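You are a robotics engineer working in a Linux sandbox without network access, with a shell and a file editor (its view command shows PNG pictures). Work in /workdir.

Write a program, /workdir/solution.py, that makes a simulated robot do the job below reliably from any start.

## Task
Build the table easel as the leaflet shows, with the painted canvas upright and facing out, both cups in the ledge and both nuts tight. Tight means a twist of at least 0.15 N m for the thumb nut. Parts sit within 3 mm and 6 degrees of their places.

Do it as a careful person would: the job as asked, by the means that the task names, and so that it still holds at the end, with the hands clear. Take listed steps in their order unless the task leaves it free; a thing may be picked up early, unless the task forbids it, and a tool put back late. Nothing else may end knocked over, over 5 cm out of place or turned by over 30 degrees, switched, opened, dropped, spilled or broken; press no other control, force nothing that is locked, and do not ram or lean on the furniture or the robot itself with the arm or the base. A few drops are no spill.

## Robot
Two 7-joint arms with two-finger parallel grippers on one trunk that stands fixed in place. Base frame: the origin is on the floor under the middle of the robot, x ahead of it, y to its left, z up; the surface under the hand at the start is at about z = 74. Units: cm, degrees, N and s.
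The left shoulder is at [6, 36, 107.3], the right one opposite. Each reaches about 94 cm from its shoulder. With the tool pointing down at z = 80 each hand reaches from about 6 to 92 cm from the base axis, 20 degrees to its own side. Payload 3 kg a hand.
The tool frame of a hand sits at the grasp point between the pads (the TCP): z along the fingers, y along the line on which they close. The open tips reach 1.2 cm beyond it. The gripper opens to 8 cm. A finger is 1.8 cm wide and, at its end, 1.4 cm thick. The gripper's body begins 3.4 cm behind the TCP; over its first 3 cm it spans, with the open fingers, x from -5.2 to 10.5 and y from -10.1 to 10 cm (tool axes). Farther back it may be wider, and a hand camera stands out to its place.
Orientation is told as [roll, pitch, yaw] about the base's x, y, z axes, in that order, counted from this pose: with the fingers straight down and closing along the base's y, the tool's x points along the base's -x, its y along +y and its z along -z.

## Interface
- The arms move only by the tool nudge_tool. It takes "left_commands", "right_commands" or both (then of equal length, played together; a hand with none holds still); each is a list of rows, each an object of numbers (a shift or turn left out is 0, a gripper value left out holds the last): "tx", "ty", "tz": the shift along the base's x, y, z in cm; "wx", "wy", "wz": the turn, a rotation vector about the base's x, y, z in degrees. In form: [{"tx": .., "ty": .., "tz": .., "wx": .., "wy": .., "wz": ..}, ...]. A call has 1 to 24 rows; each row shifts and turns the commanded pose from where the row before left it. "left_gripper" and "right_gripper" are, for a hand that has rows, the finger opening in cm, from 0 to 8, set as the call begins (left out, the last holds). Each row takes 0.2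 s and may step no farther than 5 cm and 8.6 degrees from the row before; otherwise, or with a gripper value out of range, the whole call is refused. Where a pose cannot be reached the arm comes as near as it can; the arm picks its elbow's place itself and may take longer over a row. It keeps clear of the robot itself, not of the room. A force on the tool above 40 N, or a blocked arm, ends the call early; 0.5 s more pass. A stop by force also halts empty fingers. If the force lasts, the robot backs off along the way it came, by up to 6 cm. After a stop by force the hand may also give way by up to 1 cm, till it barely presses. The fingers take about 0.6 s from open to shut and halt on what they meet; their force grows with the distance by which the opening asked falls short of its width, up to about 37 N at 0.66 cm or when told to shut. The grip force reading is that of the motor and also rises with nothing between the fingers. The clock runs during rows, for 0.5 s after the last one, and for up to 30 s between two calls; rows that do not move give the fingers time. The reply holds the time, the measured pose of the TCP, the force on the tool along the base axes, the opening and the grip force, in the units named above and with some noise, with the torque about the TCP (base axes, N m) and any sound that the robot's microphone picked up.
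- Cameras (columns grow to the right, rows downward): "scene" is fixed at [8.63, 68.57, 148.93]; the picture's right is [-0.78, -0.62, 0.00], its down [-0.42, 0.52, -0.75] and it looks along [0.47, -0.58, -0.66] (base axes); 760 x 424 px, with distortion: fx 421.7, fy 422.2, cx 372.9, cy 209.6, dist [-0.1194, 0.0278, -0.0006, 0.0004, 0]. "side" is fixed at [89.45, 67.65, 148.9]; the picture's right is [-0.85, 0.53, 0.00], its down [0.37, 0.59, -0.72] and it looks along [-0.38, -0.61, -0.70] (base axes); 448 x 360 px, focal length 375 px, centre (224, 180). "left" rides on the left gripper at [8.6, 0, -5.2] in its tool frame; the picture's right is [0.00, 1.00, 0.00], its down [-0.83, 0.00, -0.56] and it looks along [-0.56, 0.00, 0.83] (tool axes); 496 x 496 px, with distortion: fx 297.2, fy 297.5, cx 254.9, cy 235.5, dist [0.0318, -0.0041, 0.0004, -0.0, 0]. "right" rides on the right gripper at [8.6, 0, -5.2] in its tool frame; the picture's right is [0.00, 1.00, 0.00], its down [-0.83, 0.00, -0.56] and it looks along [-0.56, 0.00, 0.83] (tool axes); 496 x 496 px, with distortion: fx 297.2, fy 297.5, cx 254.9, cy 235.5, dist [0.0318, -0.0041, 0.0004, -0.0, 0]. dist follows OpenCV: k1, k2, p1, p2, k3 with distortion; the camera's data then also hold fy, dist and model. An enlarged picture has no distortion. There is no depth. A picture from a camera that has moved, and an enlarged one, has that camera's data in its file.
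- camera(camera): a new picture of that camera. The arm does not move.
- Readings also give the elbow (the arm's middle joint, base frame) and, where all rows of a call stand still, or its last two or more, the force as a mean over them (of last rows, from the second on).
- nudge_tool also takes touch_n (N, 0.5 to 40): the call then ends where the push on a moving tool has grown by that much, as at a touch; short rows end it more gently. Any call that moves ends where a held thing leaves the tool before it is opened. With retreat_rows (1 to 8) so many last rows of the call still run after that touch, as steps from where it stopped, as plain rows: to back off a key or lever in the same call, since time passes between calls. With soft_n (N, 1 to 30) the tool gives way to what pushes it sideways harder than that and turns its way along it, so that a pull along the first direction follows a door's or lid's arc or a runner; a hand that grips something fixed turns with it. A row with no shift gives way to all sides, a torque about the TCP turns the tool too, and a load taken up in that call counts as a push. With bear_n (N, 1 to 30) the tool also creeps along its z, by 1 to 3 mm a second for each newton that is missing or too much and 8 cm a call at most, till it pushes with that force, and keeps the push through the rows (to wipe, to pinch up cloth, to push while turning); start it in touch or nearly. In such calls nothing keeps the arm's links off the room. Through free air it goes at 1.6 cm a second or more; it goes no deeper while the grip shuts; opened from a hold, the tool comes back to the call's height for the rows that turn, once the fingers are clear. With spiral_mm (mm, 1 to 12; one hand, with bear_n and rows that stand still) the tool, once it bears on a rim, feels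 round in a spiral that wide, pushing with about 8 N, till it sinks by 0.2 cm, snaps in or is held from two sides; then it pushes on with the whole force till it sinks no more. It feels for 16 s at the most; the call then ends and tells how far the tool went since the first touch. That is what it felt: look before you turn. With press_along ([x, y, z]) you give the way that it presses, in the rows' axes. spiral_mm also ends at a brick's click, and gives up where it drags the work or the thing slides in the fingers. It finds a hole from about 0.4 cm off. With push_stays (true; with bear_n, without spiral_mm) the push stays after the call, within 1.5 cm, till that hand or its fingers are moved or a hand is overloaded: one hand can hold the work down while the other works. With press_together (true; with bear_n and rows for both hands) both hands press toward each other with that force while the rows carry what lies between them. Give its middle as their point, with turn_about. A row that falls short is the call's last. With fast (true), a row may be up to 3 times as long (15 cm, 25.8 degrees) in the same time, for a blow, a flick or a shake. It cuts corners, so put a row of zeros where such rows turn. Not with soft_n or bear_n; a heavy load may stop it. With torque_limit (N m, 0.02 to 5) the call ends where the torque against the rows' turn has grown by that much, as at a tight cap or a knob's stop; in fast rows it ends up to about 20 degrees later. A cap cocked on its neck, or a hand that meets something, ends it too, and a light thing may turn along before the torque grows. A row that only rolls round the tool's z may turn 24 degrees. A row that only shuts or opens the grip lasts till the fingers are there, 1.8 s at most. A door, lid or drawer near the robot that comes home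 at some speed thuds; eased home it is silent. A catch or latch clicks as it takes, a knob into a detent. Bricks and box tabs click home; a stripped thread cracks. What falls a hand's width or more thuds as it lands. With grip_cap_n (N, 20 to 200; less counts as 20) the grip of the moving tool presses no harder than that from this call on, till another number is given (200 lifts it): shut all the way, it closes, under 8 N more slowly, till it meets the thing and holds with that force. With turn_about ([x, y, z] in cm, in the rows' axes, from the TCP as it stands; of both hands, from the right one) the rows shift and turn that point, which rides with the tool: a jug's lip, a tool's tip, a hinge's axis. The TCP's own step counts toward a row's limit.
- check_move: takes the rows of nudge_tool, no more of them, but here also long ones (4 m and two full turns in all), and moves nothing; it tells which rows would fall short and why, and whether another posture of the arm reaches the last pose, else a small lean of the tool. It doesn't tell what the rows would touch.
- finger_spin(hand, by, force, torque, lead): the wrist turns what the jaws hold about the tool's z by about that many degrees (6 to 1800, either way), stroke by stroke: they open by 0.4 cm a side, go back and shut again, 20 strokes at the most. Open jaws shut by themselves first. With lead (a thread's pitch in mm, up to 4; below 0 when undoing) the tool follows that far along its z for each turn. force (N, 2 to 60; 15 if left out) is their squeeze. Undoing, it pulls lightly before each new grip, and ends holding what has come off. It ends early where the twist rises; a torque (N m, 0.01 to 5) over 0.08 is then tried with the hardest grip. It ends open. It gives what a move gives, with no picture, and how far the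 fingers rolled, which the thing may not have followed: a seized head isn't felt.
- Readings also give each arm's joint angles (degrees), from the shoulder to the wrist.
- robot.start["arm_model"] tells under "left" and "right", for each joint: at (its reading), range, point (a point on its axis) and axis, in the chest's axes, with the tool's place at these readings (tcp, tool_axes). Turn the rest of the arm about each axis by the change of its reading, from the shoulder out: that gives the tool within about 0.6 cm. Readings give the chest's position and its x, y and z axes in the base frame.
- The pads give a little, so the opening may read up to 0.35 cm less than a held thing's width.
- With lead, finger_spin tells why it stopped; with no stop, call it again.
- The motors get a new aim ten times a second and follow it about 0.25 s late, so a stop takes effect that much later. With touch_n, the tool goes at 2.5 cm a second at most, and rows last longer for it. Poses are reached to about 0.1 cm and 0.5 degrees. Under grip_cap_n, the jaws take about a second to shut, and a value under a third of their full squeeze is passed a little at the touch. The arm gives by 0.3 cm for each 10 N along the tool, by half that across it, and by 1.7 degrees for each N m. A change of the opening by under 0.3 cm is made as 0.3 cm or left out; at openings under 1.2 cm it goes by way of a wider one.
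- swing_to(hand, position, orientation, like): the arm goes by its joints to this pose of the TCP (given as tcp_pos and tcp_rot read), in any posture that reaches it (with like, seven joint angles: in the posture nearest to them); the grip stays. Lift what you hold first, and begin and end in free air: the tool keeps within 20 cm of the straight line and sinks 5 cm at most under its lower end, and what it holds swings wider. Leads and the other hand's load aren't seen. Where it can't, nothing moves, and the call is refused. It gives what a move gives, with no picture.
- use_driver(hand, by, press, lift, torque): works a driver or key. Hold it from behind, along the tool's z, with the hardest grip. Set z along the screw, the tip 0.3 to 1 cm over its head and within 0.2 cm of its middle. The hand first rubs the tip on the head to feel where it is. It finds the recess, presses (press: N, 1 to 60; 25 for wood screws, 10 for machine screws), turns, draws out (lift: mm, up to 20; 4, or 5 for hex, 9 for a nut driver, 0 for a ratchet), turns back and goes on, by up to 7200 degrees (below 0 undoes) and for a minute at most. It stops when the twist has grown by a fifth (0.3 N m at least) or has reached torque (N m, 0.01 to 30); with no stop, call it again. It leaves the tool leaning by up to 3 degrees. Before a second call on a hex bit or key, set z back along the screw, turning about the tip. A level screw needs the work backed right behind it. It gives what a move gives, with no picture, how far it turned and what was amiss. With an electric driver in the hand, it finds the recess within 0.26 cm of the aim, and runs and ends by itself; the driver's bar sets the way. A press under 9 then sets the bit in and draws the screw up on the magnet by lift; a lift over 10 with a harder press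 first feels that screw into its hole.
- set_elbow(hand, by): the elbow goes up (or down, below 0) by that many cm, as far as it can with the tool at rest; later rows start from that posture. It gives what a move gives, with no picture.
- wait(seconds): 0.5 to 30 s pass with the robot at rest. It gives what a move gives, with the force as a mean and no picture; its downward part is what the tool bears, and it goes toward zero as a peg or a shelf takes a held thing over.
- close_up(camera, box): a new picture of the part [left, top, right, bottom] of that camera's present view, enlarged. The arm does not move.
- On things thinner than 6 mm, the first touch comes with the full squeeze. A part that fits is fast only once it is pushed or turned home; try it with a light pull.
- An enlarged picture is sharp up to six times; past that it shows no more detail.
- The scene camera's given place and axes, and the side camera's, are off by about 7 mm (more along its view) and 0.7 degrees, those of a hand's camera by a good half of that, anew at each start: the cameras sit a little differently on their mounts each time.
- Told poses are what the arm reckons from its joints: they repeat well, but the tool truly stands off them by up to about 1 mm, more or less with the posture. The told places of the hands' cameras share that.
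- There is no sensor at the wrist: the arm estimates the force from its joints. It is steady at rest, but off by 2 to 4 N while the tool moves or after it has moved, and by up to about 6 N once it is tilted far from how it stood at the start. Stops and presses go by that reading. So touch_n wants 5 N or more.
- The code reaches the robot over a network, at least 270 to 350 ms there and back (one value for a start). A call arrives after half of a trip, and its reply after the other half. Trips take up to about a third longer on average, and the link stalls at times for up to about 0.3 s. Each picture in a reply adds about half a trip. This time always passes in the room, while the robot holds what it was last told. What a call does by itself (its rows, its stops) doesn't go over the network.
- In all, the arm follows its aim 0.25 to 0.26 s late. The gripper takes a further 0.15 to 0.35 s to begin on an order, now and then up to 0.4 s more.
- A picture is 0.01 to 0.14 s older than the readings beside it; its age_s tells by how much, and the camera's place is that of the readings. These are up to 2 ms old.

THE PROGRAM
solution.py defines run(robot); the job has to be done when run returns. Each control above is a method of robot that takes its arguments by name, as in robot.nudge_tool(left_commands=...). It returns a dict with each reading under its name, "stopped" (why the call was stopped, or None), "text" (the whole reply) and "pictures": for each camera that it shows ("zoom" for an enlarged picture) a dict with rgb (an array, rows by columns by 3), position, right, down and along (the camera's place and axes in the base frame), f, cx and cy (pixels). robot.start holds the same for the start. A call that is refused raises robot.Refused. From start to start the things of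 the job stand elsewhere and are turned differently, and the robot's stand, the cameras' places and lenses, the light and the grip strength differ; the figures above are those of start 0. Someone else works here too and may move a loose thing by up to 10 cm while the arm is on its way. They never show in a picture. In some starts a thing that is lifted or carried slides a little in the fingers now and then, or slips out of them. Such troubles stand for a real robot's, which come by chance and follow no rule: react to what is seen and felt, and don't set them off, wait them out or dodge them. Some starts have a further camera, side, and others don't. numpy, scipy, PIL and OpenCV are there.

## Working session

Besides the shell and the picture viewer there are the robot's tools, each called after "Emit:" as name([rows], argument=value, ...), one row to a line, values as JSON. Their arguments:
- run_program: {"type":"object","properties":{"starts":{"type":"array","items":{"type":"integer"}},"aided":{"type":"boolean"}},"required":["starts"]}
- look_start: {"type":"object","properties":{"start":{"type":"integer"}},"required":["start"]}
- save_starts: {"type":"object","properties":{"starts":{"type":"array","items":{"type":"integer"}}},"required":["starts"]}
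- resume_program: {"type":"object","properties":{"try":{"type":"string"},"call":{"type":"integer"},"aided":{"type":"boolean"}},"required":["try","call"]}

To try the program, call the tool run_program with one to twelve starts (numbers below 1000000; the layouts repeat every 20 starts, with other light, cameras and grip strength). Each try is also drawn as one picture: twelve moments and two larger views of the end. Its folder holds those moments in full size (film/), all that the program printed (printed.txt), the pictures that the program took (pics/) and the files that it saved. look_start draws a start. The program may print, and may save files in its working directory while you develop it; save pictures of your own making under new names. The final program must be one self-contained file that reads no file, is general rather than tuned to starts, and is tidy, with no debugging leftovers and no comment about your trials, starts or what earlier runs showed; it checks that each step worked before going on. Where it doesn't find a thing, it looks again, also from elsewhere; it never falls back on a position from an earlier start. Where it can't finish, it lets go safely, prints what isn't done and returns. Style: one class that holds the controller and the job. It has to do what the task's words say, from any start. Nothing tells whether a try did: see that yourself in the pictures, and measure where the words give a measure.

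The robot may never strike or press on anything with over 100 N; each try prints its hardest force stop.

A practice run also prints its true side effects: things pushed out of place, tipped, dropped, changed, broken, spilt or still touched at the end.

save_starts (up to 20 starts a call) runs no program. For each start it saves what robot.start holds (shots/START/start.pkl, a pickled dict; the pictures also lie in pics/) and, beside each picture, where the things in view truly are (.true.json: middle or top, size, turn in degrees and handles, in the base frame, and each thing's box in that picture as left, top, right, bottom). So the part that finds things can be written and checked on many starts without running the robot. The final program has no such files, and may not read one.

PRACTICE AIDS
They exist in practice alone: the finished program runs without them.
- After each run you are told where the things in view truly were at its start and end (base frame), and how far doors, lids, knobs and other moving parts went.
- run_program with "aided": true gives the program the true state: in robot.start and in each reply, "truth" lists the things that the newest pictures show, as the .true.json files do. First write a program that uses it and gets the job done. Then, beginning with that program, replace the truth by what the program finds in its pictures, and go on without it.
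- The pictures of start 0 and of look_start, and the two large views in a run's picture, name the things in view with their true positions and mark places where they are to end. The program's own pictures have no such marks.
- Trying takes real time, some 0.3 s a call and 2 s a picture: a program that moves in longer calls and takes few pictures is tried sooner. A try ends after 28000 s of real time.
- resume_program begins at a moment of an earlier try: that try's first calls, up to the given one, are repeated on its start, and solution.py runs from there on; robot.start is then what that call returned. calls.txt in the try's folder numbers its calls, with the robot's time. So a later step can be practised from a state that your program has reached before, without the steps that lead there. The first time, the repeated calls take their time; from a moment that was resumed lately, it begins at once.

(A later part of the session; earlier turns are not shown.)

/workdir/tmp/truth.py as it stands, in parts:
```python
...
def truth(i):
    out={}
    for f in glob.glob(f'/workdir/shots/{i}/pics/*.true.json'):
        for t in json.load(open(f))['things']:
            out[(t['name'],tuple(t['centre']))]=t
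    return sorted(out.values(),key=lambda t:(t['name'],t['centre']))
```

```bash
cd /workdir && cat src/b_motion.py
```

```text
class EaselBuilder:
    """The controller and the job. A step that goes wrong raises RuntimeError and is tried again."""

    def __init__(self, robot):
        self.robot = robot
        self.readings = robot.start
        self.arms = robot.start["arm_model"]
        self.chest = np.array(robot.start["chest position"])
        self.lens = {hand: robot.start["pictures"][hand] for hand in HANDS}
        self.mount = {hand: inverse(self.tool(hand)) @ self.told_camera(self.lens[hand])
                      for hand in HANDS}
        self.mount_error = {hand: np.eye(4) for hand in HANDS}
        self.body_points = surface_points(HAND_BODY)
        self.finger_points = surface_points(gripper_solids(0)[1:4:2], 0.4)
        self.part_points = {kind: surface_points(SHAPES[kind].solids) for kind in SHAPES}
        self.random = np.random.default_rng(0)
        self.things = []
        self.base = None
        self.board = None
        self.table = None

    # ------------------------------------------------------------ what is where

    def tool(self, hand):
        frame = pose(self.readings[f"{hand}_tcp_pos"])
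        angles = self.readings[f"{hand}_tcp_rot"]
        frame[:3, :3] = Rotation.from_euler("xyz", angles, degrees=True).as_matrix()
        return frame @ TOOL_DOWN

    def opening(self, hand):
        return self.readings[f"{hand}_opening"]

    def add_thing(self, kind, place):
        """A thing's place counts from its carrier: the room (None), a hand or "base"."""
        self.things.append(Record(kind=kind, shape=SHAPES[kind], place=place, carrier=None))
        return self.things[-1]

    def frame(self, carrier):
        if carrier in HANDS:
            return self.tool(carrier)
        return self.base.place if carrier == "base" else np.eye(4)

    def where(self, thing):
        return self.frame(thing.carrier) @ thing.place

    def hand_to(self, carrier, thing):
        thing.place = inverse(self.frame(carrier)) @ self.where(thing)
        thing.carrier = carrier

    def held(self, hand):
        return next((thing for thing in self.things if thing.carrier == hand), None)

    def loose(self, kind):
        return [thing for thing in self.things if thing.kind == kind and thing.carrier is None]

    def surface_under(self, point):
        local = np.abs(apply(inverse(self.board.place), point))
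        return self.board.place[2, 3] + BOARD_THICKNESS * (local[0] < 41 and local[1] < 15)

    # ------------------------------------------------------------ reach and clearance

    def arm_pose(self, hand, joints):
        """The tool's pose and each joint's point and axis at these joint angles."""
        arm = self.arms[hand]
        frame, points, axes = pose(self.chest), [], []
        for point, axis, angle in zip(arm["point"], arm["axis"], joints - arm["at"]):
            points.append(apply(frame, point))
            axes.append(frame[:3, :3] @ axis)
            turn = pose(turn=np.multiply(axis, angle))
            turn[:3, 3] = point - turn[:3, :3] @ point
            frame = frame @ turn
        tool = frame_of(arm["tcp"], arm["tool_axes"][2], arm["tool_axes"][0])
        return frame @ tool, np.array(points), np.array(axes)

    def lean_and_yaw(self, hand, tool):
        """Splits the tool's turn into a lean and a yaw within the last joint's range."""
        lean = swing(-Z, tool[:3, 2])
        yaw = heading(pose(turn=-lean) @ tool @ TOOL_DOWN)
        out = tool[:3, 3] - 20 * tool[:3, 2] - self.arms[hand]["point"][0]
        bearing = np.degrees(np.arctan2(out[1], out[0]))
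        middle = bearing + SIDE[hand] * np.mean(self.arms[hand]["range"][6])
        return lean, middle + (yaw - middle + 180) % 360 - 180, bearing

    def posture(self, hand, tool):
        """Joint angles with the elbow up that reach this pose, or None."""
        low, high = np.transpose(self.arms[hand]["range"]) + np.array([[6], [-6]])
        low[3] += 28
        lean, yaw, bearing = self.lean_and_yaw(hand, tool)
        easy = np.array([-SIDE[hand] * bearing, 15, 0, 110, 0, 55, SIDE[hand] * (yaw - bearing)])
        joints = np.clip(easy, low, high)
        for step in range(45):
            aim = pose(turn=-lean * max(0, 1 - step / 8)) @ tool
            now, points, axes = self.arm_pose(hand, joints)
            shift, turn = difference(now, placed_at(aim, tool[:3, 3]))
            if step > 10 and length(shift) < 0.1 and length(turn) < 0.3:
                return joints
            jacobian = np.vstack([np.radians(np.cross(axes, now[:3, 3] - points)).T, axes.T / 2])
            solver = jacobian.T @ np.linalg.inv(jacobian @ jacobian.T + 0.002 * np.eye(6))
            comfort = (np.clip(joints, low + 15, high - 15) - joints) * 0.5 + (easy - joints) * 0.03
            comfort *= step < 25
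            change = solver @ (np.r_[shift, turn / 2] - jacobian @ comfort) + comfort
            joints = np.clip(joints + change / max(1, np.abs(change).max() / 15), low, high)
        return None

    def strain(self, hand, tools):
        """A cost for how awkward these poses are for the arm; infinite out of reach."""
        low, high = np.transpose(self.arms[hand]["range"])
        worst = 0
        for tool in tools:
            joints = self.posture(hand, tool)
            if joints is None:
                return np.inf
            room = np.minimum(joints - low, high - joints) - [0, 0, 0, 30, 0, 0, 0]
            worst = max(worst, (np.clip(1 - room / 35, 0, 1) ** 2).sum() + abs(joints[2]) / 100)
        return worst

    def hand_points(self, opening):
        finger = self.finger_points + opening / 2 * Y
        return np.concatenate([self.body_points, finger, finger * [1, -1, 1]])

    @staticmethod
    def bodies(solids, frame, owner=None):
        """Solids set at a pose, each with a sphere round it."""
        result = []
        for body in solids:
            corners = apply(frame, body.corners)
            middle = corners.mean(0)
            result.append(Record(planes=body.planes @ inverse(frame), corners=corners, owner=owner,
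                                 middle=middle, radius=length(corners - middle).max()))
        return result

    def obstacles(self, without=(), hands=()):
        """The things in the room, and these hands."""
        bodies = [body for thing in self.things if not any(thing is t for t in without)
                  for body in self.bodies(thing.shape.solids, self.where(thing), thing)]
        for hand in hands:
            bodies += self.bodies(gripper_solids(self.opening(hand)), self.tool(hand), hand)
        return bodies

    @staticmethod
    def clearance(points, bodies, floor=TABLE_TOP, enough=3.0):
        """How far these points stay from the table and from these bodies."""
        least = min(enough, points[:, 2].min() - floor)
        low, high = points.min(0) - enough, points.max(0) + enough
        for body in bodies:
            if (body.corners.max(0) > low).all() and (body.corners.min(0) < high).all():
                near = points[length(points - body.middle) < body.radius + enough]
                if len(near):
                    least = min(least, depth_in(body.planes, near).min())
        return least

    # ------------------------------------------------------------ moving

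    def act(self, control, **arguments):
        """Calls a control of the robot; returns why it stopped, if it did."""
        try:
            reply = getattr(self.robot, control)(**arguments)
        except self.robot.Refused as refusal:
            raise RuntimeError(f"{control} was refused: {refusal}") from refusal
        self.readings = {**self.readings, **reply}
        return reply["stopped"]

    def follow(self, hand, path, step=3.5, grip=None, rest=0, **options):
        """Takes the tool through these poses; returns why it stopped, if it did."""
        rows, last = [], self.tool(hand)
        for goal in path:
            shift, turn = difference(last, goal)
            count = int(max(length(shift) / step, length(turn) / 7)) + 1
            values = (np.r_[shift, turn] / count).tolist()
            rows += [dict(zip(("tx", "ty", "tz", "wx", "wy", "wz"), values))] * count
            last = goal
        rows += [{"tz": 0.0}] * rest
        if grip is not None:
            options[f"{hand}_gripper"] = float(min(grip, 8))
        for first in range(0, len(rows), 24):
            stopped = self.act("nudge_tool", **{f"{hand}_commands": rows[first:first + 24]},
                               **options)
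            if stopped:
                return stopped
        return None

    def settle(self, hand, goal):
        """Takes out the small error that a move leaves."""
        for _ in range(3):
            shift, turn = difference(self.tool(hand), goal)
            if length(shift) < 0.035 and length(turn) < 0.2:
                break
            self.follow(hand, [goal], step=1, rest=1)

    def route(self, hand, goal, height):
        """Poses that rise to a height, cross over while turning, and come down on the goal."""
        start = self.tool(hand)
        (lean0, yaw0, _), (lean1, yaw1, _) = (self.lean_and_yaw(hand, t) for t in (start, goal))
        first, last = (np.maximum(t[:3, 3], [-np.inf, -np.inf, height]) for t in (start, goal))
        count = int(max(length(last - first) / 3.3,
                        (abs(yaw1 - yaw0) + length(lean1 - lean0)) / 6.8)) + 1
        across = [pose(first + (last - first) * s, lean0 + (lean1 - lean0) * s)
                  @ pose(turn=(yaw0 + (yaw1 - yaw0) * s) * Z) @ TOOL_DOWN
                  for s in np.linspace(0, 1, count + 1)]
        rise, fall = int((first[2] - start[2, 3] + 3) / 3.2), int((last[2] - goal[2, 3] + 3) / 3.2)
        return ([between(start, across[0], k / rise) for k in range(1, rise)] + across
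                + [between(across[-1], goal, k / fall) for k in range(1, fall)] + [goal] * (fall > 0))

    def travel(self, hand, goal, grip=None):
        """Goes to a pose by the lowest route that is clear of everything known."""
        load = self.held(hand)
        points = self.hand_points(max(self.opening(hand), min(grip or 0, 8)))
        if load:
            points = np.concatenate([points, apply(load.place, self.part_points[load.kind])])
        bodies = self.obstacles([load], [OTHER[hand]])
        start = self.tool(hand)
        ends = [self.clearance(apply(tool, points), bodies) for tool in (start, goal)]
        lowest = min(start[2, 3], goal[2, 3])
        for height in [0, *np.arange(lowest + 4, 135, 4)]:
            path = self.route(hand, goal, height)
            for tool in path:
                away = [length(tool[:3, 3] - t[:3, 3]) + length(difference(t, tool)[1]) / 10
                        for t in (start, goal)]
                needed = min(2.5, *(end - 0.15 + 0.1 * far for end, far in zip(ends, away)))
                if self.clearance(apply(tool, points), bodies) < needed:
                    break
            else:
                break
        else:
            raise RuntimeError("there is no clear route")
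        stopped = self.follow(hand, path, grip=grip)
        shift, turn = difference(self.tool(hand), goal)
        if stopped or length(shift) > 1 or length(turn) > 4:
            raise RuntimeError(f"the {hand} hand did not arrive ({stopped or 'out of reach'})")

    def park(self, hand):
        """Puts a hand out of the other one's way."""
        goal = pose((40, 52 * SIDE[hand], 112)) @ TOOL_DOWN
        if length(self.tool(hand)[:3, 3] - goal[:3, 3]) > 3:
            self.travel(hand, goal)
```

```bash
cd /workdir && cat src/c_vision.py
```

```text
    # ------------------------------------------------------------ pictures

    @staticmethod
    def told_camera(picture):
        return frame_of(picture["position"], picture["along"], picture["right"])

    def camera(self, view):
        return view.told @ self.mount_error[view.hand]

    @staticmethod
    def project(lens, local):
        """Pixels of points that are given in the camera's frame."""
        return local[..., :2] / np.maximum(local[..., 2:], 0.5) * lens["f"] + [lens["cx"], lens["cy"]]

    def snap(self, hand, points=None, margin=1.0):
        """A picture from a hand's camera, enlarged to these points if any are given."""
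        lens = self.lens[hand]
        size = np.array(lens["rgb"].shape[1::-1])
        low, high = np.zeros(2), size
        if points is not None:
            camera = self.tool(hand) @ self.mount[hand] @ self.mount_error[hand]
            local = apply(inverse(camera), points)
            pixels = np.clip(self.project(lens, local), 0, size)
            side = np.ptp(pixels, axis=0).max() + 2 * margin * lens["f"] / np.median(length(local))
            side = np.clip(side, size.min() / 5, size.min())
            low = np.clip((pixels.min(0) + pixels.max(0) - side) / 2, 0, size - side)
            high = low + side
        box = [int(value) for value in (*low, *high)]
        return self.view_of(hand, self.robot.close_up(camera=hand, box=box)["pictures"]["zoom"])

    def view_of(self, hand, picture):
        """A picture with its edges and colours, and what stood in view when it was taken."""
        rgb = cv2.GaussianBlur(picture["rgb"].astype(np.float32), (0, 0), 0.9)
        red, green, blue = np.moveaxis(rgb + 1, 2, 0)
        channels = np.dstack([rgb.mean(2), 0.8 * (red - blue), 0.8 * (green - (red + blue) / 2)])
        told = self.told_camera(picture)
        frames = {carrier: self.frame(carrier) for carrier in (None, *HANDS)}
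        frames[hand] = told @ inverse(self.mount[hand])
        view = Record(
            hand=hand, lens=picture, told=told, frames=frames, brightness=channels[..., 0],
            slopes=[cv2.Sobel(channels, -1, dx, 1 - dx, scale=1 / 8) for dx in (1, 0)],
            warmth=np.log(red / blue), greenness=np.log(green * green / (red * blue)) / 2,
            hands=self.bodies(gripper_solids(self.opening(hand))[:-1], frames[hand])
            + self.bodies(gripper_solids(self.opening(OTHER[hand])), frames[OTHER[hand]]))
        view.green = (view.greenness > 0.1) & (green > 1.04 * red)
        view.warm = (view.warmth > 0.36) & (red > 1.03 * green)
        return view

    def blockers(self, view, without=None):
        """What may hide something in this view."""
        bodies = list(view.hands)
        for thing in self.things:
            if thing is not without and thing is not self.board:
                frame = self.base.place if thing.carrier == "base" else view.frames[thing.carrier]
                bodies += self.bodies(thing.shape.solids, frame @ thing.place)
        return bodies

    @staticmethod
    def hidden(points, eye, bodies, margin):
        """Which points have a body, grown by the margin, between them and the eye."""
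        result = np.zeros(len(points), bool)
        rays = eye - points
        for body in bodies:
            share = np.clip(((body.middle - points) * rays).sum(1) / (rays * rays).sum(1), 0, 1)
            near = length(points + rays * share[:, None] - body.middle) < body.radius + 0.5
            if near.any():
                rate = rays[near] @ body.planes[:, :3].T + 1e-9
                cross = (margin - points[near] @ body.planes[:, :3].T - body.planes[:, 3]) / rate
                result[near] |= (np.where(rate < 0, cross, 0).max(1).clip(0)
                                 < np.where(rate > 0, cross, 1).min(1).clip(None, 1))
        return result

    # ------------------------------------------------------------ fitting a model to pictures

    def edge_points(self, model, place, view, camera, blockers):
        """The model's edge points that show in a view, and how each moves across its edge."""
        eye = camera[:3, 3]
        facing = (model.normals * unit(apply(inverse(place), eye) - model.points)[:, None]).sum(2)
        outline = (facing.max(1) > 0) & (facing.min(1) <= 0)
        keep = np.flatnonzero(outline | (model.sharp & (facing.min(1) > 0) & (facing.max(1) > 0.15)))
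        points = apply(place, model.points[keep])
        local = apply(inverse(camera), points)
        pixels = self.project(view.lens, local)
        ahead = apply(inverse(camera) @ place, model.points[keep] + 0.01 * model.along[keep])
        along = (self.project(view.lens, ahead) - pixels) * local[:, 2:] / view.lens["f"] / 0.01
        seen = ((pixels > 4) & (pixels < np.array(view.warm.shape[::-1]) - 5)).all(1)
        seen &= (local[:, 2] > 2) & (length(along) > 0.25)
        seen &= ~self.hidden(points, eye, self.bodies(model.solids, place), -0.02)
        seen[seen] = ~self.hidden(points[seen], eye, blockers, 0.1)
        across, local = unit(along[seen])[:, ::-1] * [1, -1], local[seen]
        rate = np.column_stack([across, -(across * local[:, :2]).sum(1) / local[:, 2]])
        edge = model.edge[keep[seen]]
        return Record(points=points[seen], pixels=pixels[seen], across=across,
                      rate=rate * view.lens["f"] / local[:, 2:] @ camera[:3, :3].T,
                      scale=view.lens["f"] / local[:, 2], index=keep[seen],
                      weight=np.minimum(1, 4 / np.bincount(edge)[edge]) ** 0.5)

    @staticmethod
    def edge_profiles(view, marks, reach, colour):
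        """How strong an edge the picture has at each pixel step across the model's edges."""
        across = marks.across[:, None]
        along = across[..., ::-1] * [1, -1]
        spots = marks.pixels[:, None] + np.arange(-reach, reach + 1)[:, None] * across

        def sample(image, offset):
            return cv2.remap(image, (spots + offset).astype(np.float32), None, cv2.INTER_LINEAR)

        dx, dy = (sum(sample(s, k * along) for k in (-2, 0, 2)) / 3 for s in view.slopes)
        strength = length(dx * across[..., :1] + dy * across[..., 1:])
        strength -= 1.2 * length(dx * along[..., :1] + dy * along[..., 1:])
        if colour == "warm":
            warm = view.warm.astype(np.float32)
            strength *= np.maximum(sample(warm, 3 * across), sample(warm, -3 * across))
        return strength.clip(0)

    @staticmethod
    def motion_rates(marks, frame):
        """Pixels that each edge point moves per cm and per degree along a frame's axes."""
        spin = np.radians(np.cross(marks.points - frame[:3, 3], marks.rate))
        return np.hstack([marks.rate @ frame[:3, :3], spin @ frame[:3, :3]])

    def best_alignment(self, profiles, rates, weights, middle):
        """The change, in standard deviations, that puts most edge points on edges."""
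        reach = profiles.shape[1] // 2
        response = profiles / (profiles + 4)
        rows = np.arange(len(profiles))[:, None]
        mean, spread = np.zeros(len(middle)), np.eye(len(middle))
        for width in np.geomspace(max(reach / 8, 1.5), 1, 6):
            wide = ndimage.maximum_filter1d(response, 2 * int(width) + 1, axis=1)
            wide = (ndimage.gaussian_filter1d(wide, width, axis=1) + response / 3) * weights[:, None]
            trials = self.random.multivariate_normal(mean, spread, 700, method="cholesky")
            trials[0], trials[1] = mean, 0
            columns = np.clip(np.rint(rates @ trials.T).astype(int) + reach, 0, 2 * reach)
            scores = wide[rows, columns].sum(0) / weights.sum()
            best = trials[np.argsort(0.003 * ((trials - middle) ** 2).sum(1) - scores)[:25]]
            mean, spread = best[:8].mean(0), 1.3 * np.cov(best.T) + 0.04 * spread
        return best[0]

    @staticmethod
    def nearest_edges(profiles):
        """Offset and strength of the edge that lies nearest the middle of each profile."""
        steps = np.arange(1, profiles.shape[1] - 1) - profiles.shape[1] // 2
        before, here, after = profiles[:, :-2], profiles[:, 1:-1], profiles[:, 2:]
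        merit = np.where((here >= before) & (here > after), here, 0) * np.exp(-steps ** 2 / 8)
        pick = (np.arange(len(profiles)), merit.argmax(1))
        bend = np.minimum(before[pick] - 2 * here[pick] + after[pick], -1e-6)
        offset = steps[pick[1]] + np.clip((before[pick] - after[pick]) / bend / 2, -1, 1)
        return offset, here[pick] * (merit[pick] > 0)

    def fit(self, thing, views, slack, axes=np.eye(4), search=True, calibrate=False):
        """The thing's place that agrees best with the edges in the views.

        slack: how far off it may be, in cm and degrees along the axes. With calibrate, the
        camera's mount is fitted too. The result's support is the share of the edges found.
        """
        model = thing.shape
        pivot = placed_at(axes, apply(thing.place, model.middle)) if thing.carrier is None else axes
        blockers = [self.blockers(view, thing) for view in views]
        slack = np.r_[slack, [0.4] * 6 * calibrate, [0.04] * 3 * len(views)]
        state, searches = np.zeros(len(slack)), 2 * search
        for step in range(searches + 5):
            change = state * slack
            place = pivot @ pose(change[:3], change[3:6]) @ inverse(pivot) @ thing.place
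            remount = pose(change[6:9], change[9:12]) if calibrate else np.eye(4)
            marks, rates = [], []
            for number, view in enumerate(views):
                wobble = slice(len(slack) - 3 * number - 3, len(slack) - 3 * number)
                camera = shifted(self.camera(view) @ remount, change[wobble] * (len(views) > 2))
                frame = view.frames[thing.carrier]
                marks.append(self.edge_points(model, frame @ place, view, camera, blockers[number]))
                rate = np.zeros((len(marks[-1].points), len(slack)))
                rate[:, :6] = self.motion_rates(marks[-1], frame @ pivot)
                if calibrate:
                    rate[:, 6:12] = -self.motion_rates(marks[-1], camera)
                rate[:, wobble] = -marks[-1].rate * (len(views) > 2)
                rates.append(rate * slack)
            rates = np.concatenate(rates)
            if len(rates) < 8:
                return Record(place=thing.place, support=0, supports=[0] * len(views), found=0)
            narrow = 0.3 ** step
            reach = int(np.clip(2.5 * narrow * np.median(length(rates)), 6, 90))
            profiles = np.concatenate([
                self.edge_profiles(view, mark, reach if step < searches else 5, model.colour)
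                for view, mark in zip(views, marks) if len(mark.points)])
            weights = np.concatenate([mark.weight for mark in marks])
            if step < searches:
                free = 12 if calibrate else 6
                state[:free] += narrow * self.best_alignment(
                    profiles, narrow * rates[:, :free], weights, -state[:free] / narrow * (step == 0))
                continue
            offsets, strengths = self.nearest_edges(profiles)
            tolerance = 0.6 + 0.008 * np.concatenate([mark.scale for mark in marks])
            trust = weights * strengths / (strengths + 5) / (0.6 * tolerance) ** 2
            update = np.zeros(len(state))
            for _ in range(4):
                misses = (offsets - rates @ update) / tolerance
                heavy = rates.T * (trust / (1 + misses ** 2) ** 1.5)
                normal = heavy @ rates + np.eye(len(state))
                update = np.linalg.solve(normal, heavy @ offsets - state)
            state += update
        found = weights * (np.abs(misses) < 1.3) * np.minimum(1, strengths / 2.5)
        cuts = np.cumsum([len(mark.points) for mark in marks])[:-1]
        return Record(place=place, remount=remount, found=found.sum(), marks=marks,
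                      support=found.sum() / weights.sum(),
                      doubt=np.sqrt(np.diag(np.linalg.inv(normal)))[:6] * slack[:6],
                      supports=[part.sum() / max(whole.sum(), 4) for part, whole in
                                zip(np.split(found, cuts), np.split(weights, cuts))])
```

```bash
cd /workdir && cat src/d_find.py src/devtools.py src/x_survey.py src/build.py tmp/t3.py tmp/mont.py tmp/truth.py
```

```text
    # ------------------------------------------------------------ finding the parts

    def survey(self, shift=(0, 0, 0)):
        """Pictures of the whole table from above."""
        views = []
        for hand in HANDS:
            if not self.held(hand):
                self.park(OTHER[hand])
                for spot in SURVEY_SPOTS[hand]:
                    tool = pose(turn=18 * Y) @ TOOL_DOWN
                    self.travel(hand, placed_at(tool @ self.mount[hand], np.add(spot, shift))
                                @ inverse(self.mount[hand]), grip=8)
                    views.append(self.snap(hand))
        return views

    def plans(self, views, layer, height, masked=True):
        """Each view's layer laid on the table's grid at a height; NaN where it is hidden."""
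        cells = np.dstack([*np.meshgrid(*GRID, indexing="ij"), np.full(GRID_SIZE, height)])
        result = []
        for view in views:
            to_camera = inverse(self.camera(view))
            covered = np.zeros(view.warm.shape, np.uint8)
            for body in self.blockers(view) if masked else view.hands:
                local = apply(to_camera, body.corners)
                if local[:, 2].min() > 1:
                    outline = cv2.convexHull(self.project(view.lens, local).astype(np.int32))
                    cv2.fillConvexPoly(covered, outline, 1)
            image = np.where(cv2.dilate(covered, np.ones((7, 7))), np.nan, layer(view))
            pixels = self.project(view.lens, apply(to_camera, cells)).astype(np.float32)
            result.append(cv2.remap(image.astype(np.float32), pixels, None, cv2.INTER_LINEAR,
                                    borderValue=np.nan))
        return np.array(result)

    @staticmethod
    def merged(plans, unseen=0.2):
        count = np.isfinite(plans).sum(0)
        return np.where(count, np.nansum(plans, 0) / np.maximum(count, 1), unseen).astype(np.float32)

    @staticmethod
    def stencil(solids, frame, border):
        """Weights that add up a plan inside these solids' outline and subtract it just outside."""
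        outlines = [apply(frame, body.corners)[:, 1::-1] / CELL for body in solids]
        half = int(max(np.abs(outline).max() for outline in outlines) + border / CELL + 3)
        inside = np.zeros((2 * half + 1,) * 2, np.uint8)
        for outline in outlines:
            fine = np.rint((outline + half) * 16).astype(np.int32)
            cv2.fillConvexPoly(inside, cv2.convexHull(fine), 1, shift=4)
        distance = cv2.distanceTransform(1 - inside, cv2.DIST_L2, 3) * CELL
        ring = (distance > 0.2) & (distance < border)
        return (inside / inside.sum() - ring / ring.sum()).astype(np.float32)

    @staticmethod
    def peaks(score, count, gap):
        """The places and values of a plan's highest hills."""
        tops = np.argwhere(score == ndimage.maximum_filter(score, int(gap / CELL)))
        tops = tops[np.argsort(-score[tuple(tops.T)])[:count]]
        return [(np.array([GRID[0][i], GRID[1][j], 0]), score[i, j]) for i, j in tops]

    @staticmethod
    def resting(model, up, yaw, spot=(0, 0, 0)):
        """The part's pose with this axis up, its middle over the spot and its foot at it."""
        frame = pose(turn=yaw * Z) @ pose(turn=180 * X if up[2] < -0.9 else swing(up, Z))
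        middle, foot = apply(frame, model.middle), apply(frame, model.corners)[:, 2].min()
        return shifted(frame, np.subtract(spot, [*middle[:2], foot]))

    def matches(self, model, up, plan, allowed, border=1.0, yaws=None):
        """The best places for the part's outline in a plan, each with its score."""
        if yaws is None:
            yaws = np.linspace(0, 360, 2 * int(12 + 2 * model.size), endpoint=False)
        found = []
        for yaw in yaws:
            kernel = self.stencil(model.solids, self.resting(model, up, yaw), border)
            score = cv2.filter2D(plan, -1, kernel, borderType=cv2.BORDER_REPLICATE) * allowed
            found += [(value, yaw, spot) for spot, value in self.peaks(score, 3, 3)]
        chosen = []
        for value, yaw, spot in sorted(found, key=lambda match: -match[0]):
            if len(chosen) < 4 and value > 0.3 and not any(
                    length(spot - s) < 2 and abs((yaw - y + 180) % 360 - 180) < 25 + 400 * (
                        len(model.turns) > 4) for _, y, s in chosen):
                chosen.append((value, yaw, spot))
        return chosen

    def nearest_views(self, views, point, count=3):
        def offside(view):
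            pixel = self.project(view.lens, apply(inverse(self.camera(view)), point))
            return length(pixel - np.array(view.warm.shape[::-1]) * [0.5, 0.4])
        return sorted(views, key=offside)[:count]

    def best_guess(self, kind, guesses, views, slack):
        """Fits the part from each guessed place and keeps the fit with the most support."""
        best = Record(merit=0, support=0)
        for value, place in guesses:
            trial = Record(kind=kind, shape=SHAPES[kind], place=place, carrier=None)
            near = self.nearest_views(views, apply(place, trial.shape.middle))
            result = self.fit(trial, near, slack)
            result.merit = value * result.support * min(1, result.found / 15)
            best = max(best, result, key=lambda fit: fit.merit)
        return best

    def find_furniture(self, views):
        """Finds the table's green top, the parts board on it and the leaflet behind that."""
        green = self.merged(self.plans(views, lambda view: view.green, TABLE_TOP), 0)
        patches = ndimage.label(ndimage.binary_opening(green > 0.6, iterations=3))[0]
        large = (np.bincount(patches.ravel()) * CELL ** 2 > 100)[patches] & (patches > 0)
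        if not large.any():
            raise RuntimeError("the table is not in view")
        self.table = cv2.fillConvexPoly(np.zeros(GRID_SIZE, np.uint8), cv2.convexHull(
            np.argwhere(large)[:, ::-1].astype(np.int32)), 1)
        found = self.matches(SHAPES["board"], Z, 1 - green, self.table, 3, range(-120, -59))
        board = self.best_guess("board", [
            (value, pose(spot + TABLE_TOP * Z, yaw * Z)) for value, yaw, spot in found[:1]],
            views, [0.7, 0.7, 0.05, 0.01, 0.01, 0.7])
        if board.support < 0.2:
            raise RuntimeError("the parts board is not in view")
        self.board = self.add_thing("board", board.place)
        white = self.merged(self.plans(views, self.whiteness, TABLE_TOP), 0)
        foot = Record(solids=[prism(rectangle(0, 0, 42, 6), 0, 1)], middle=np.zeros(3), turns=[0],
                      corners=np.zeros((1, 3)))
        found = self.matches(foot, Z, 1 - green + white, self.table, 3, range(-120, -59, 2))
        for _, yaw, spot in found:
            if apply(inverse(self.board.place), spot)[1] > 18:
                self.add_thing("leaflet", pose(spot + TABLE_TOP * Z, yaw * Z) @ pose(-3 * Y))
                break

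    @staticmethod
    def whiteness(view):
        return (view.brightness > 1.3 * np.median(view.brightness)) & ~view.warm & ~view.green

    def spot_part(self, kind, views):
        """The best place for one more part of this kind in the survey, or None."""
        model, guesses = SHAPES[kind], []
        allowed = cv2.dilate(self.table, np.ones((9, 9)))
        for up in model.rests:
            top = TABLE_TOP + BOARD_THICKNESS + np.ptp(model.corners @ up)
            if model.colour == "white":
                plan = self.merged(self.plans(views, self.whiteness, top)) ** 3
            else:
                plan = self.merged(self.plans(views, lambda view: view.warm, top - 0.3))
            for value, yaw, spot in self.matches(model, up, plan, allowed,
                                                 yaws=[0] if len(model.turns) > 4 else None):
                guesses.append((value, self.resting(model, up, yaw,
                                                    spot + self.surface_under(spot) * Z)))
        guesses = sorted(guesses, key=lambda guess: -guess[0])[:6]
        best = self.best_guess(kind, guesses, views, [0.4, 0.4, 0.3, 2, 2, 3])
        return best.place if best.support > 0.45 else None

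    def glints(self, views):
        """Places where something small and grey, such as a steel cup, stands out on the table."""
        def corners(view):
            strength = cv2.cornerMinEigenVal(view.brightness / np.median(view.brightness), 5)
            return np.sqrt(strength.clip(0)) * (1 - cv2.dilate(np.uint8(view.warm), np.ones((9, 9))))

        plans = self.plans(views, corners, TABLE_TOP + 2.7)
        seen = np.isfinite(plans)
        blurred = np.array([cv2.GaussianBlur(plan, (0, 0), 1 / CELL) for plan in np.nan_to_num(plans)])
        score = np.exp(self.merged(np.where(seen, np.log(blurred + 1e-3), np.nan), -7))
        score -= cv2.medianBlur(cv2.resize(score, None, fx=0.2, fy=0.2), 5).repeat(5, 0).repeat(5, 1) * 2
        return self.peaks(score * cv2.dilate(self.table, np.ones((13, 13))), 8, 5)
import sys,pickle,json,glob,os,time
def load_src(names=None):
    src=''.join(open(f).read() for f in sorted(glob.glob('/workdir/src/[a-m]_*.py')))
    g={'__name__':'sol'}; exec(compile(src,'/workdir/tmp/joined.py','exec'),g); open('/workdir/tmp/joined.py','w').write(src); return g
class FakeRobot:
    class Refused(Exception): pass
    def __init__(s,i): s.start=pickle.load(open(f'/workdir/shots/{i%20}/start.pkl','rb'))
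sys.path.insert(0,'/workdir/tmp')
from truth import truth
def load_survey(b,f):
    vs=[]
    for hand,lens,frames in pickle.load(open(f,'rb')):
        b.readings=dict(b.readings)
        for h in ('left','right'):
            T=frames[h]; b.readings[h+'_tcp_pos']=T[:3,3]
            from scipy.spatial.transform import Rotation
            import numpy as np
            b.readings[h+'_tcp_rot']=Rotation.from_matrix(T[:3,:3]@np.diag([-1,1,-1])).as_euler('xyz',degrees=True)
        vs.append(b.view_of(hand,lens))
    return vs
import pickle
def run(robot):
    b=EaselBuilder(robot)
    v=b.survey()
    pickle.dump([(x.hand,x.lens,x.frames) for x in v],open('survey.pkl','wb'))
    P=[];Q=[]
    for i in range(6):
        b.act('wait',seconds=0.5); P.append(np.r_[b.readings['right_tcp_pos'],b.readings['right_tcp_rot']])
        p=robot.close_up(camera='right',box=[0,0,40,40])['pictures']['zoom']; Q.append(np.r_[p['position'],np.degrees(p['along'])])
    print(np.std(P,0).round(3),np.std(Q,0).round(3))
    T=b.tool('right'); z=[]
    for i in range(6):
        b.act('nudge_tool',right_commands=[{'tx':0.03,'wz':0.1}]); z.append(np.concatenate(difference(T,b.tool('right')))[[0,5]])
    print(np.round(z,2).T.tolist())
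import sys,glob
src=''.join(open(f).read() for f in sorted(glob.glob('/workdir/src/[a-m]_*.py')))
for n in sys.argv[1:]: src+='\n\n'+open(f'/workdir/src/{n}.py').read()
compile(src,'solution.py','exec')
open('/workdir/solution.py','w').write(src)
import sys; sys.path.insert(0,'src')
from devtools import *
globals().update(load_src()); np.set_printoptions(precision=1,suppress=True,linewidth=150)
d=sys.argv[1]; i=int(d.split('start')[1].strip('/'))
b=EaselBuilder(FakeRobot(i)); vs=load_survey(b,d+'/survey.pkl')
t=time.time(); b.find_furniture(vs)
for k in ['canvas','base','ledge','rail','upright','stretcher','brace','nut']:
    for n in range(SHAPES[k].count):
        p=b.spot_part(k,vs)
        if p is None: print('missing',k)
        else: b.add_thing(k,p)
print(time.time()-t)
for th in b.things: print(th.kind,apply(th.place,th.shape.middle),'%.0f'%heading(th.place),end='; ')
print([(s[:2].round().tolist(),round(float(v)*1000,1)) for s,v in b.glints(vs)])
ims=[]
for v in vs:
    im=v.lens['rgb'][:,:,::-1].copy()
    for th in b.things:
        m=b.edge_points(th.shape,th.place,v,b.camera(v),b.blockers(v,th))
        for u in m.pixels: im[int(round(u[1])),int(round(u[0]))]=(0,0,255)
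    ims.append(im[::-1,::-1])
cv2.imwrite('tmp/a.png',np.vstack([np.hstack(ims[:3]),np.hstack(ims[3:])]))
import sys,glob
from PIL import Image, ImageDraw
def mont(files,cols,out='/workdir/tmp/a.png',rot=180,size=496):
    rows=-(-len(files)//cols)
    W=Image.new('RGB',(size*cols,size*rows))
    for i,f in enumerate(files):
        im=Image.open(f).convert('RGB').rotate(rot); k=size/max(im.size)
        im=im.resize((int(im.size[0]*k),int(im.size[1]*k)),Image.LANCZOS)
        ImageDraw.Draw(im).text((3,3),f.split('/')[-1],fill=(255,0,0))
        W.paste(im,(i%cols*size,i//cols*size))
    W.save(out)
if __name__=='__main__':
    mont(sys.argv[4:],int(sys.argv[1]),rot=int(sys.argv[2]),size=int(sys.argv[3]))
import json,glob
def truth(i):
    out={}
    for f in glob.glob(f'/workdir/shots/{i}/pics/*.true.json'):
        for t in json.load(open(f))['things']:
            out[(t['name'],tuple(t['centre']))]=t
    return sorted(out.values(),key=lambda t:(t['name'],t['centre']))
```

View /workdir/start0/pics/000_scene.png

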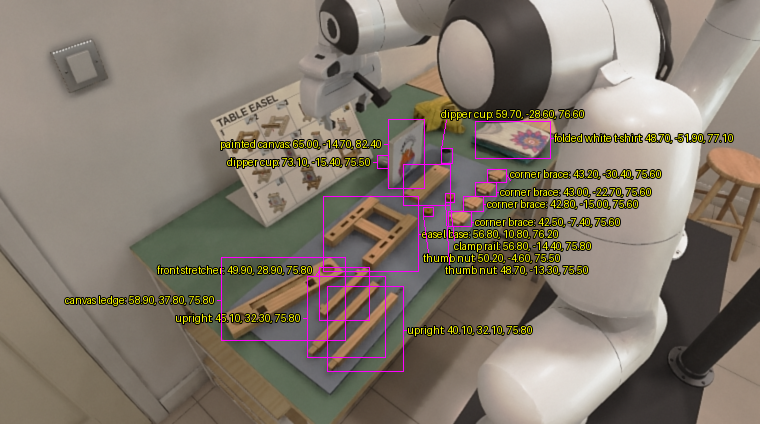

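```bash
cd /workdir && python3 - <<'E'
import sys; sys.path.insert(0,'tmp')
from truth import truth
for t in truth(0): print({k:v for k,v in t.items() if k not in('box',)})
E
ls shots/0 shots/0/pics runs/006_start0 runs/009_start10; python3 tmp/t3.py runs/009_start10
```

```text
{'name': 'canvas ledge', 'centre': [58.9, 37.8, 75.8], 'size': [27.0, 5.6, 1.8], 'yaw': 76.0, 'tilt': 0, 'foot_top_z': [74.9, 76.7]}
{'name': 'clamp rail', 'centre': [56.8, -14.4, 75.8], 'size': [17.0, 5.0, 1.8], 'yaw': -88.0, 'tilt': 0, 'foot_top_z': [74.9, 76.7]}
{'name': 'corner brace', 'centre': [42.5, -7.4, 75.6], 'size': [1.4, 4.3, 5.0], 'yaw': -109.0, 'tilt': 90, 'foot_top_z': [74.9, 76.3]}
{'name': 'corner brace', 'centre': [42.8, -15.0, 75.6], 'size': [1.4, 4.3, 5.0], 'yaw': -109.0, 'tilt': 90, 'foot_top_z': [74.9, 76.3]}
{'name': 'corner brace', 'centre': [43.0, -22.7, 75.6], 'size': [1.4, 4.3, 5.0], 'yaw': -109.0, 'tilt': 90, 'foot_top_z': [74.9, 76.3]}
{'name': 'corner brace', 'centre': [43.2, -30.4, 75.6], 'size': [1.4, 4.3, 5.0], 'yaw': -109.0, 'tilt': 90, 'foot_top_z': [74.9, 76.3]}
{'name': 'dipper cup', 'centre': [59.7, -28.6, 76.6], 'size': [3.0, 3.0, 3.4], 'yaw': 96.0, 'tilt': 0, 'foot_top_z': [74.9, 78.3]}
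{'name': 'dipper cup', 'centre': [73.1, -15.4, 75.5], 'size': [3.0, 3.0, 3.4], 'yaw': 96.0, 'tilt': 90, 'foot_top_z': [73.8, 77.1]}
{'name': 'easel base', 'centre': [56.8, 10.8, 76.2], 'size': [15.0, 19.0, 2.6], 'yaw': -178.0, 'tilt': 0, 'foot_top_z': [74.9, 77.5]}
{'name': 'folded white t-shirt', 'centre': [48.7, -51.9, 77.1], 'size': [18.9, 22.9, 2.1], 'yaw': -89.0, 'tilt': 0, 'foot_top_z': [76.1, 78.2]}
{'name': 'front stretcher', 'centre': [49.9, 28.9, 75.8], 'size': [15.0, 1.8, 2.6], 'yaw': -88.0, 'tilt': 90, 'foot_top_z': [74.9, 76.7]}
{'name': 'painted canvas', 'centre': [65.0, -14.7, 82.4], 'size': [15.0, 1.6, 15.0], 'yaw': -88.0, 'tilt': 0, 'foot_top_z': [74.9, 89.9]}
{'name': 'thumb nut', 'centre': [48.7, -13.3, 75.5], 'size': [2.5, 2.4, 1.2], 'yaw': -3.0, 'tilt': 0, 'foot_top_z': [74.9, 76.1]}
{'name': 'thumb nut', 'centre': [50.2, -4.6, 75.5], 'size': [2.5, 2.4, 1.2], 'yaw': 57.0, 'tilt': 0, 'foot_top_z': [74.9, 76.1]}
{'name': 'upright', 'centre': [40.1, 32.1, 75.8], 'size': [1.8, 1.8, 24.2], 'yaw': -147.0, 'tilt': 90, 'foot_top_z': [74.9, 76.7]}
{'name': 'upright', 'centre': [45.1, 32.3, 75.8], 'size': [1.8, 1.8, 24.2], 'yaw': -147.0, 'tilt': 90, 'foot_top_z': [74.9, 76.7]}
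runs/006_start0:
L0.pkl
L0.png
L1.pkl
L1.png
L2.pkl
L2.png
L3.pkl
L3.png
L4.pkl
L4.png
L5.pkl
L5.png
L6.pkl
L6.png
L7.pkl
L7.png
L8.pkl
L8.png
Le.pkl
Le.png
R0.pkl
R0.png
R1.pkl
R1.png
R2.pkl
R2.png
R3.pkl
R3.png
R4.pkl
R4.png
R5.pkl
R5.png
U.pkl
U.png
calls.txt
d0.pkl
d0.png
d1.pkl
d1.png
d2.pkl
d2.png
d3.pkl
d3.png
d4.pkl
d4.png
d5.pkl
d5.png
d6.pkl
d6.png
d7.pkl
d7.png
e0.pkl
e0.png
e1.pkl
e1.png
e2.pkl
e2.png
e3.pkl
e3.png
e4.pkl
e4.png
e5.pkl
e5.png
e6.pkl
e6.png
f0.pkl
f0.png
f1.pkl
f1.png
film
film.png
pics
printed.txt
solution.py

runs/009_start10:
calls.txt
film
film.png
pics
printed.txt
solution.py
survey.pkl

shots/0:
pics
start.pkl

shots/0/pics:
000_left.json
000_left.png
000_left.true.json
000_right.json
000_right.png
000_right.true.json
000_scene.json
000_scene.png
000_scene.true.json
000_side.json
000_side.png
000_side.true.json
36.62518882751465
board [58.  12.  74.3] -90; leaflet [94.6  4.4 87.2] -88; canvas [ 70.  -10.4  82. ] -90; base [60.1 11.9 76. ] -90; ledge [73.6 39.2 75.6] 65; rail [61.8 -9.9 75.6] -90; upright [45.8 37.6 75.4] 0; upright [50.9 37.6 75.5] 0; stretcher [55.5 34.  75.7] -90; brace [ 47.7 -25.6  75.5] -100; brace [ 47.6 -10.2  75. ] -95; brace [ 47.7 -17.9  75.4] -90; brace [47.5 -2.4 74.9] -79; nut [47.8  5.7 74.6] -0; nut [55.8  0.1 74.5] 1; [([38.0, 8.0], 37.8), ([38.0, 53.0], 18.6), ([77.0, 6.0], 17.5), ([44.0, -40.0], 17.1), ([43.0, -48.0], 11.8), ([64.0, -41.0], 11.0), ([64.0, -54.0], 8.3), ([38.0, -30.0], 8.1)]
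```

View /workdir/tmp/a.png

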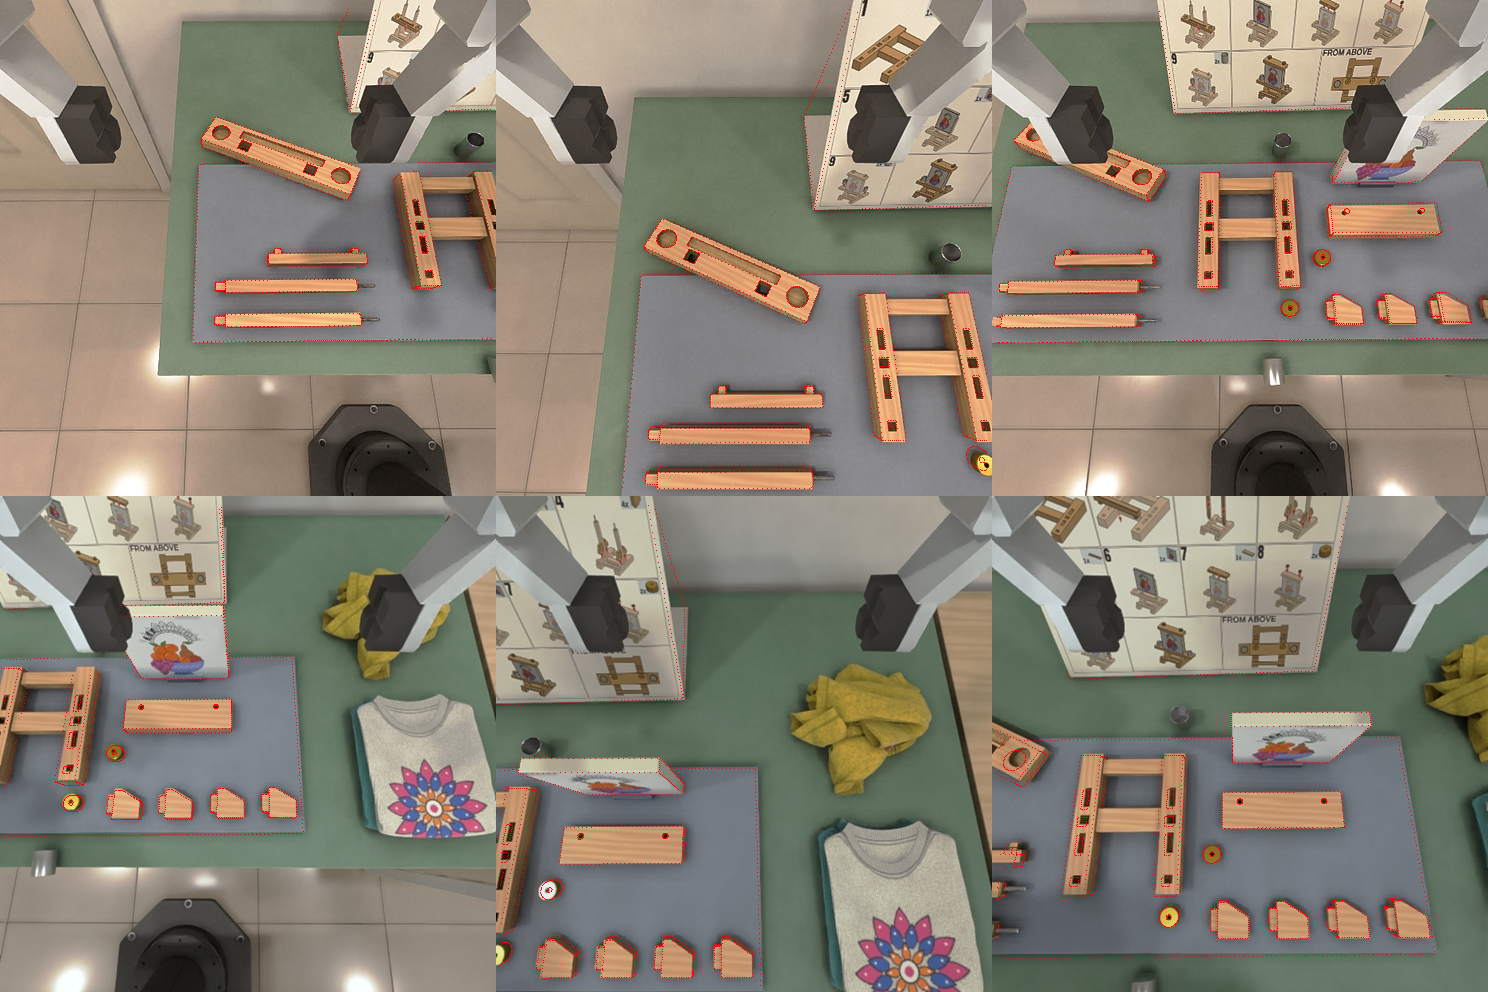

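```bash
cd /workdir && cat runs/006_start0/solution.py | head -80; ls runs/003_start0 runs/004_start0 runs/005_start0; ls runs/004_start0/pics runs/003_start0/pics | head -60
```

```text
import numpy as np, cv2, pickle
from scipy.spatial.transform import Rotation as Rot
R0=np.diag([-1.,1.,-1.])
def rpy(r): return Rot.from_euler('xyz',r,degrees=True).as_matrix()@R0
def to_rpy(R): return Rot.from_matrix(R@R0).as_euler('xyz',degrees=True)
def rv(v): return Rot.from_rotvec(np.array(v,float),degrees=True).as_matrix()
class X:
    def __init__(s,robot):
        s.r=robot; s.last=robot.start; s.n=0
    def pose(s,h): return np.array(s.last[h+'_tcp_pos']),rpy(s.last[h+'_tcp_rot'])
    def go(s,h,p,R=None,grip=None,step=4.5,**k):
        p0,Ra=s.pose(h)
        if R is None: R=Ra
        w=Rot.from_matrix(R@Ra.T).as_rotvec(degrees=True); d=np.array(p)-p0
        n=int(max(1,np.ceil(np.linalg.norm(d)/step),np.ceil(np.linalg.norm(w)/8)))
        row=dict(zip(['tx','ty','tz','wx','wy','wz'],map(float,np.r_[d,w]/n)))
        while n>0:
            m=min(n,24); n-=m
            a={h+'_commands':[row]*m}
            if grip is not None: a[h+'_gripper']=grip
            s.last=s.r.nudge_tool(**a,**k)
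            if s.last['stopped']: print('stopped',s.last['stopped']); break
        return s.last
    def save(s,name,pic):
        pickle.dump(pic,open(name+'.pkl','wb')); cv2.imwrite(name+'.png',pic['rgb'][:,:,::-1])
    def cam(s,c,name):
        o=s.r.camera(camera=c); p=o['pictures'][c]; s.save(name,p); return p
    def zoom(s,c,box,name):
        o=s.r.close_up(camera=c,box=[int(b) for b in box]); p=o['pictures']['zoom']; s.save(name,p); return p
CAM=np.array([8.6,0,-5.2])
def proj(p,P):
    d=np.array(P)-p['position']; z=d@p['along']
    return p['cx']+p['f']*(d@p['right'])/z, p['cy']+p['f']*(d@p['down'])/z
def yawgo(x,h,p,yaw,pitch,cur,grip=None):
    y0=cur.get(h,0)
    n=int(np.ceil(abs(yaw-y0)/100)) or 1
    p0=x.pose(h)[0]
    for k in range(1,n+1):
        x.go(h,p0+(p-p0)*k/n,rpy([0,pitch if k==n else 0,y0+(yaw-y0)*k/n]),grip=grip)
    cur[h]=yaw
CUR={}
def look(x,h,name,P,size,dist,yaw,pitch,off=0):
    R=rpy([0,pitch,yaw]); al=R@np.array([-0.562,0,0.827]); dn=R@np.array([-0.827,0,-0.562])
    d=al*np.cos(np.radians(off))-dn*np.sin(np.radians(off))
    c=np.array(P)-d*dist
    yawgo(x,h,c-R@CAM,yaw,pitch,CUR)
    t,Rt=x.pose(h)
    p0=x.r.start['pictures'][h]
    p=dict(position=t+Rt@CAM,right=Rt[:,1],down=Rt@np.array([-0.827,0,-0.562]),along=Rt@np.array([-0.562,0,0.827]),f=p0['f'],cx=p0['cx'],cy=p0['cy'])
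    u,v=proj(p,P); r=size/2/dist*p0['f']
    o=x.r.close_up(camera=h,box=[int(max(0,u-r)),int(max(0,v-r)),int(min(496,u+r)),int(min(496,v+r))])
    q=o['pictures']['zoom']; q['tcp']=o.get(h+'_tcp_pos'); q['rot']=o.get(h+'_tcp_rot'); q['q']=o.get(h+'_joint angles'); q['hand']=h
    x.save(name,q)
    return q
def run(robot):
    x=X(robot)
    B=[56.8,10.8,77]
    x.go('right',[45,-40,110])
    for i,(yaw,pitch,dist,off) in enumerate([(0,24,32,10),(0,0,30,10),(0,40,26,8),(60,10,30,10),(0,14,45,20),(-90,24,32,10),(-90,0,28,10),(-180,24,32,10),(-135,10,30,10)]):
        look(x,'left','L%d'%i,B,24,dist,yaw,pitch,off)
    look(x,'left','d0',[62.8,10.8,77.5],11,22,0,34,0)
    look(x,'left','d1',[62.8,17,77.5],7,22,0,34,0)
    look(x,'left','d2',[59.5,43,76.7],12,22,0,34,0)
    look(x,'left','d3',[49.9,35,76.3],7,22,0,34,0)
    look(x,'left','d4',[44.7,43,76.3],7,22,0,34,0)
    look(x,'left','d5',[45.4,22,76.3],7,22,0,34,0)
    look(x,'left','d6',[42.5,43,76.3],9,24,-70,-10,0)
    look(x,'left','d7',[49.9,35,76.3],7,24,-140,0,0)
    look(x,'left','U',[45,32,76],28,36,0,24,10)
    look(x,'left','Le',[58.9,37.8,76],30,36,0,24,10)
    x.go('left',[45,45,110])
    for i,(yaw,pitch,dist,off) in enumerate([(0,24,32,10),(0,0,30,10),(90,24,32,10),(90,0,28,10),(180,24,32,10),(135,10,30,10)]):
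        look(x,'right','R%d'%i,B,24,dist,yaw,pitch,off)
    look(x,'right','e0',[42.8,-15,76],8,24,0,34,0)
    look(x,'right','e1',[42.8,-15,76],8,26,60,0,0)
    look(x,'right','e2',[50.2,-4.6,76],6,24,0,24,0)
    look(x,'right','e3',[59.7,-28.6,77],7,28,0,14,0)
    look(x,'right','e4',[73.1,-15.4,75.5],8,34,60,24,0)
    look(x,'right','e5',[56.8,-14.4,76],20,34,0,24,0)
    look(x,'right','e6',[65,-14.7,82],22,36,0,-10,10)
runs/003_start0:
calls.txt
film
film.png
leaf.pkl
leaf.png
leaf0.pkl
leaf0.png
leaf1.pkl
leaf1.png
leaf2.pkl
leaf2.png
leaf3.pkl
leaf3.png
leafz.pkl
leafz.png
pics
printed.txt
solution.py

runs/004_start0:
base.pkl
base.png
basez.pkl
basez.png
brace.pkl
brace.png
bracez.pkl
bracez.png
calls.txt
film
film.png
ledge.pkl
ledge.png
ledgez.pkl
ledgez.png
pan0.pkl
pan0.png
pan1.pkl
pan1.png
pan10.pkl
pan10.png
pan2.pkl
pan2.png
pan3.pkl
pan3.png
pan4.pkl
pan4.png
pan5.pkl
pan5.png
pan6.pkl
pan6.png
pan7.pkl
pan7.png
pan8.pkl
pan8.png
pan9.pkl
pan9.png
pics
printed.txt
rail.pkl
rail.png
railz.pkl
railz.png
solution.py
upr.pkl
upr.png
uprz.pkl
uprz.png

runs/005_start0:
calls.txt
film
film.png
h0.pkl
h0.png
h1.pkl
h1.png
h2.pkl
h2.png
h3.pkl
h3.png
hz0.pkl
hz0.png
hz1.pkl
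hz1.png
hz2.pkl
hz2.png
hz3.pkl
hz3.png
pics
pose0.pkl
pose1.pkl
pose2.pkl
pose3.pkl
printed.txt
solution.py
runs/003_start0/pics:
000_left.json
000_left.png
000_right.json
000_right.png
000_scene.json
000_scene.png
000_side.json
000_side.png
002_left.json
002_left.png
003_zoom.json
003_zoom.png
004_zoom.json
004_zoom.png
005_zoom.json
005_zoom.png
006_zoom.json
006_zoom.png
007_zoom.json
007_zoom.png

runs/004_start0/pics:
000_left.json
000_left.png
000_right.json
000_right.png
000_scene.json
000_scene.png
000_side.json
000_side.png
002_zoom.json
002_zoom.png
003_zoom.json
003_zoom.png
004_zoom.json
004_zoom.png
005_zoom.json
005_zoom.png
006_zoom.json
006_zoom.png
007_zoom.json
007_zoom.png
008_zoom.json
008_zoom.png
010_zoom.json
010_zoom.png
011_zoom.json
011_zoom.png
012_zoom.json
012_zoom.png
013_zoom.json
013_zoom.png
015_left.json
015_left.png
016_zoom.json
016_zoom.png
019_left.json
019_left.png
020_zoom.json
```

```bash
cd /workdir && python3 tmp/mont.py 4 180 400 runs/004_start0/pan{0,1,2,3,4,5,6,7,8,9,10}.png runs/006_start0/e4.png
```

```text
(no output)
```

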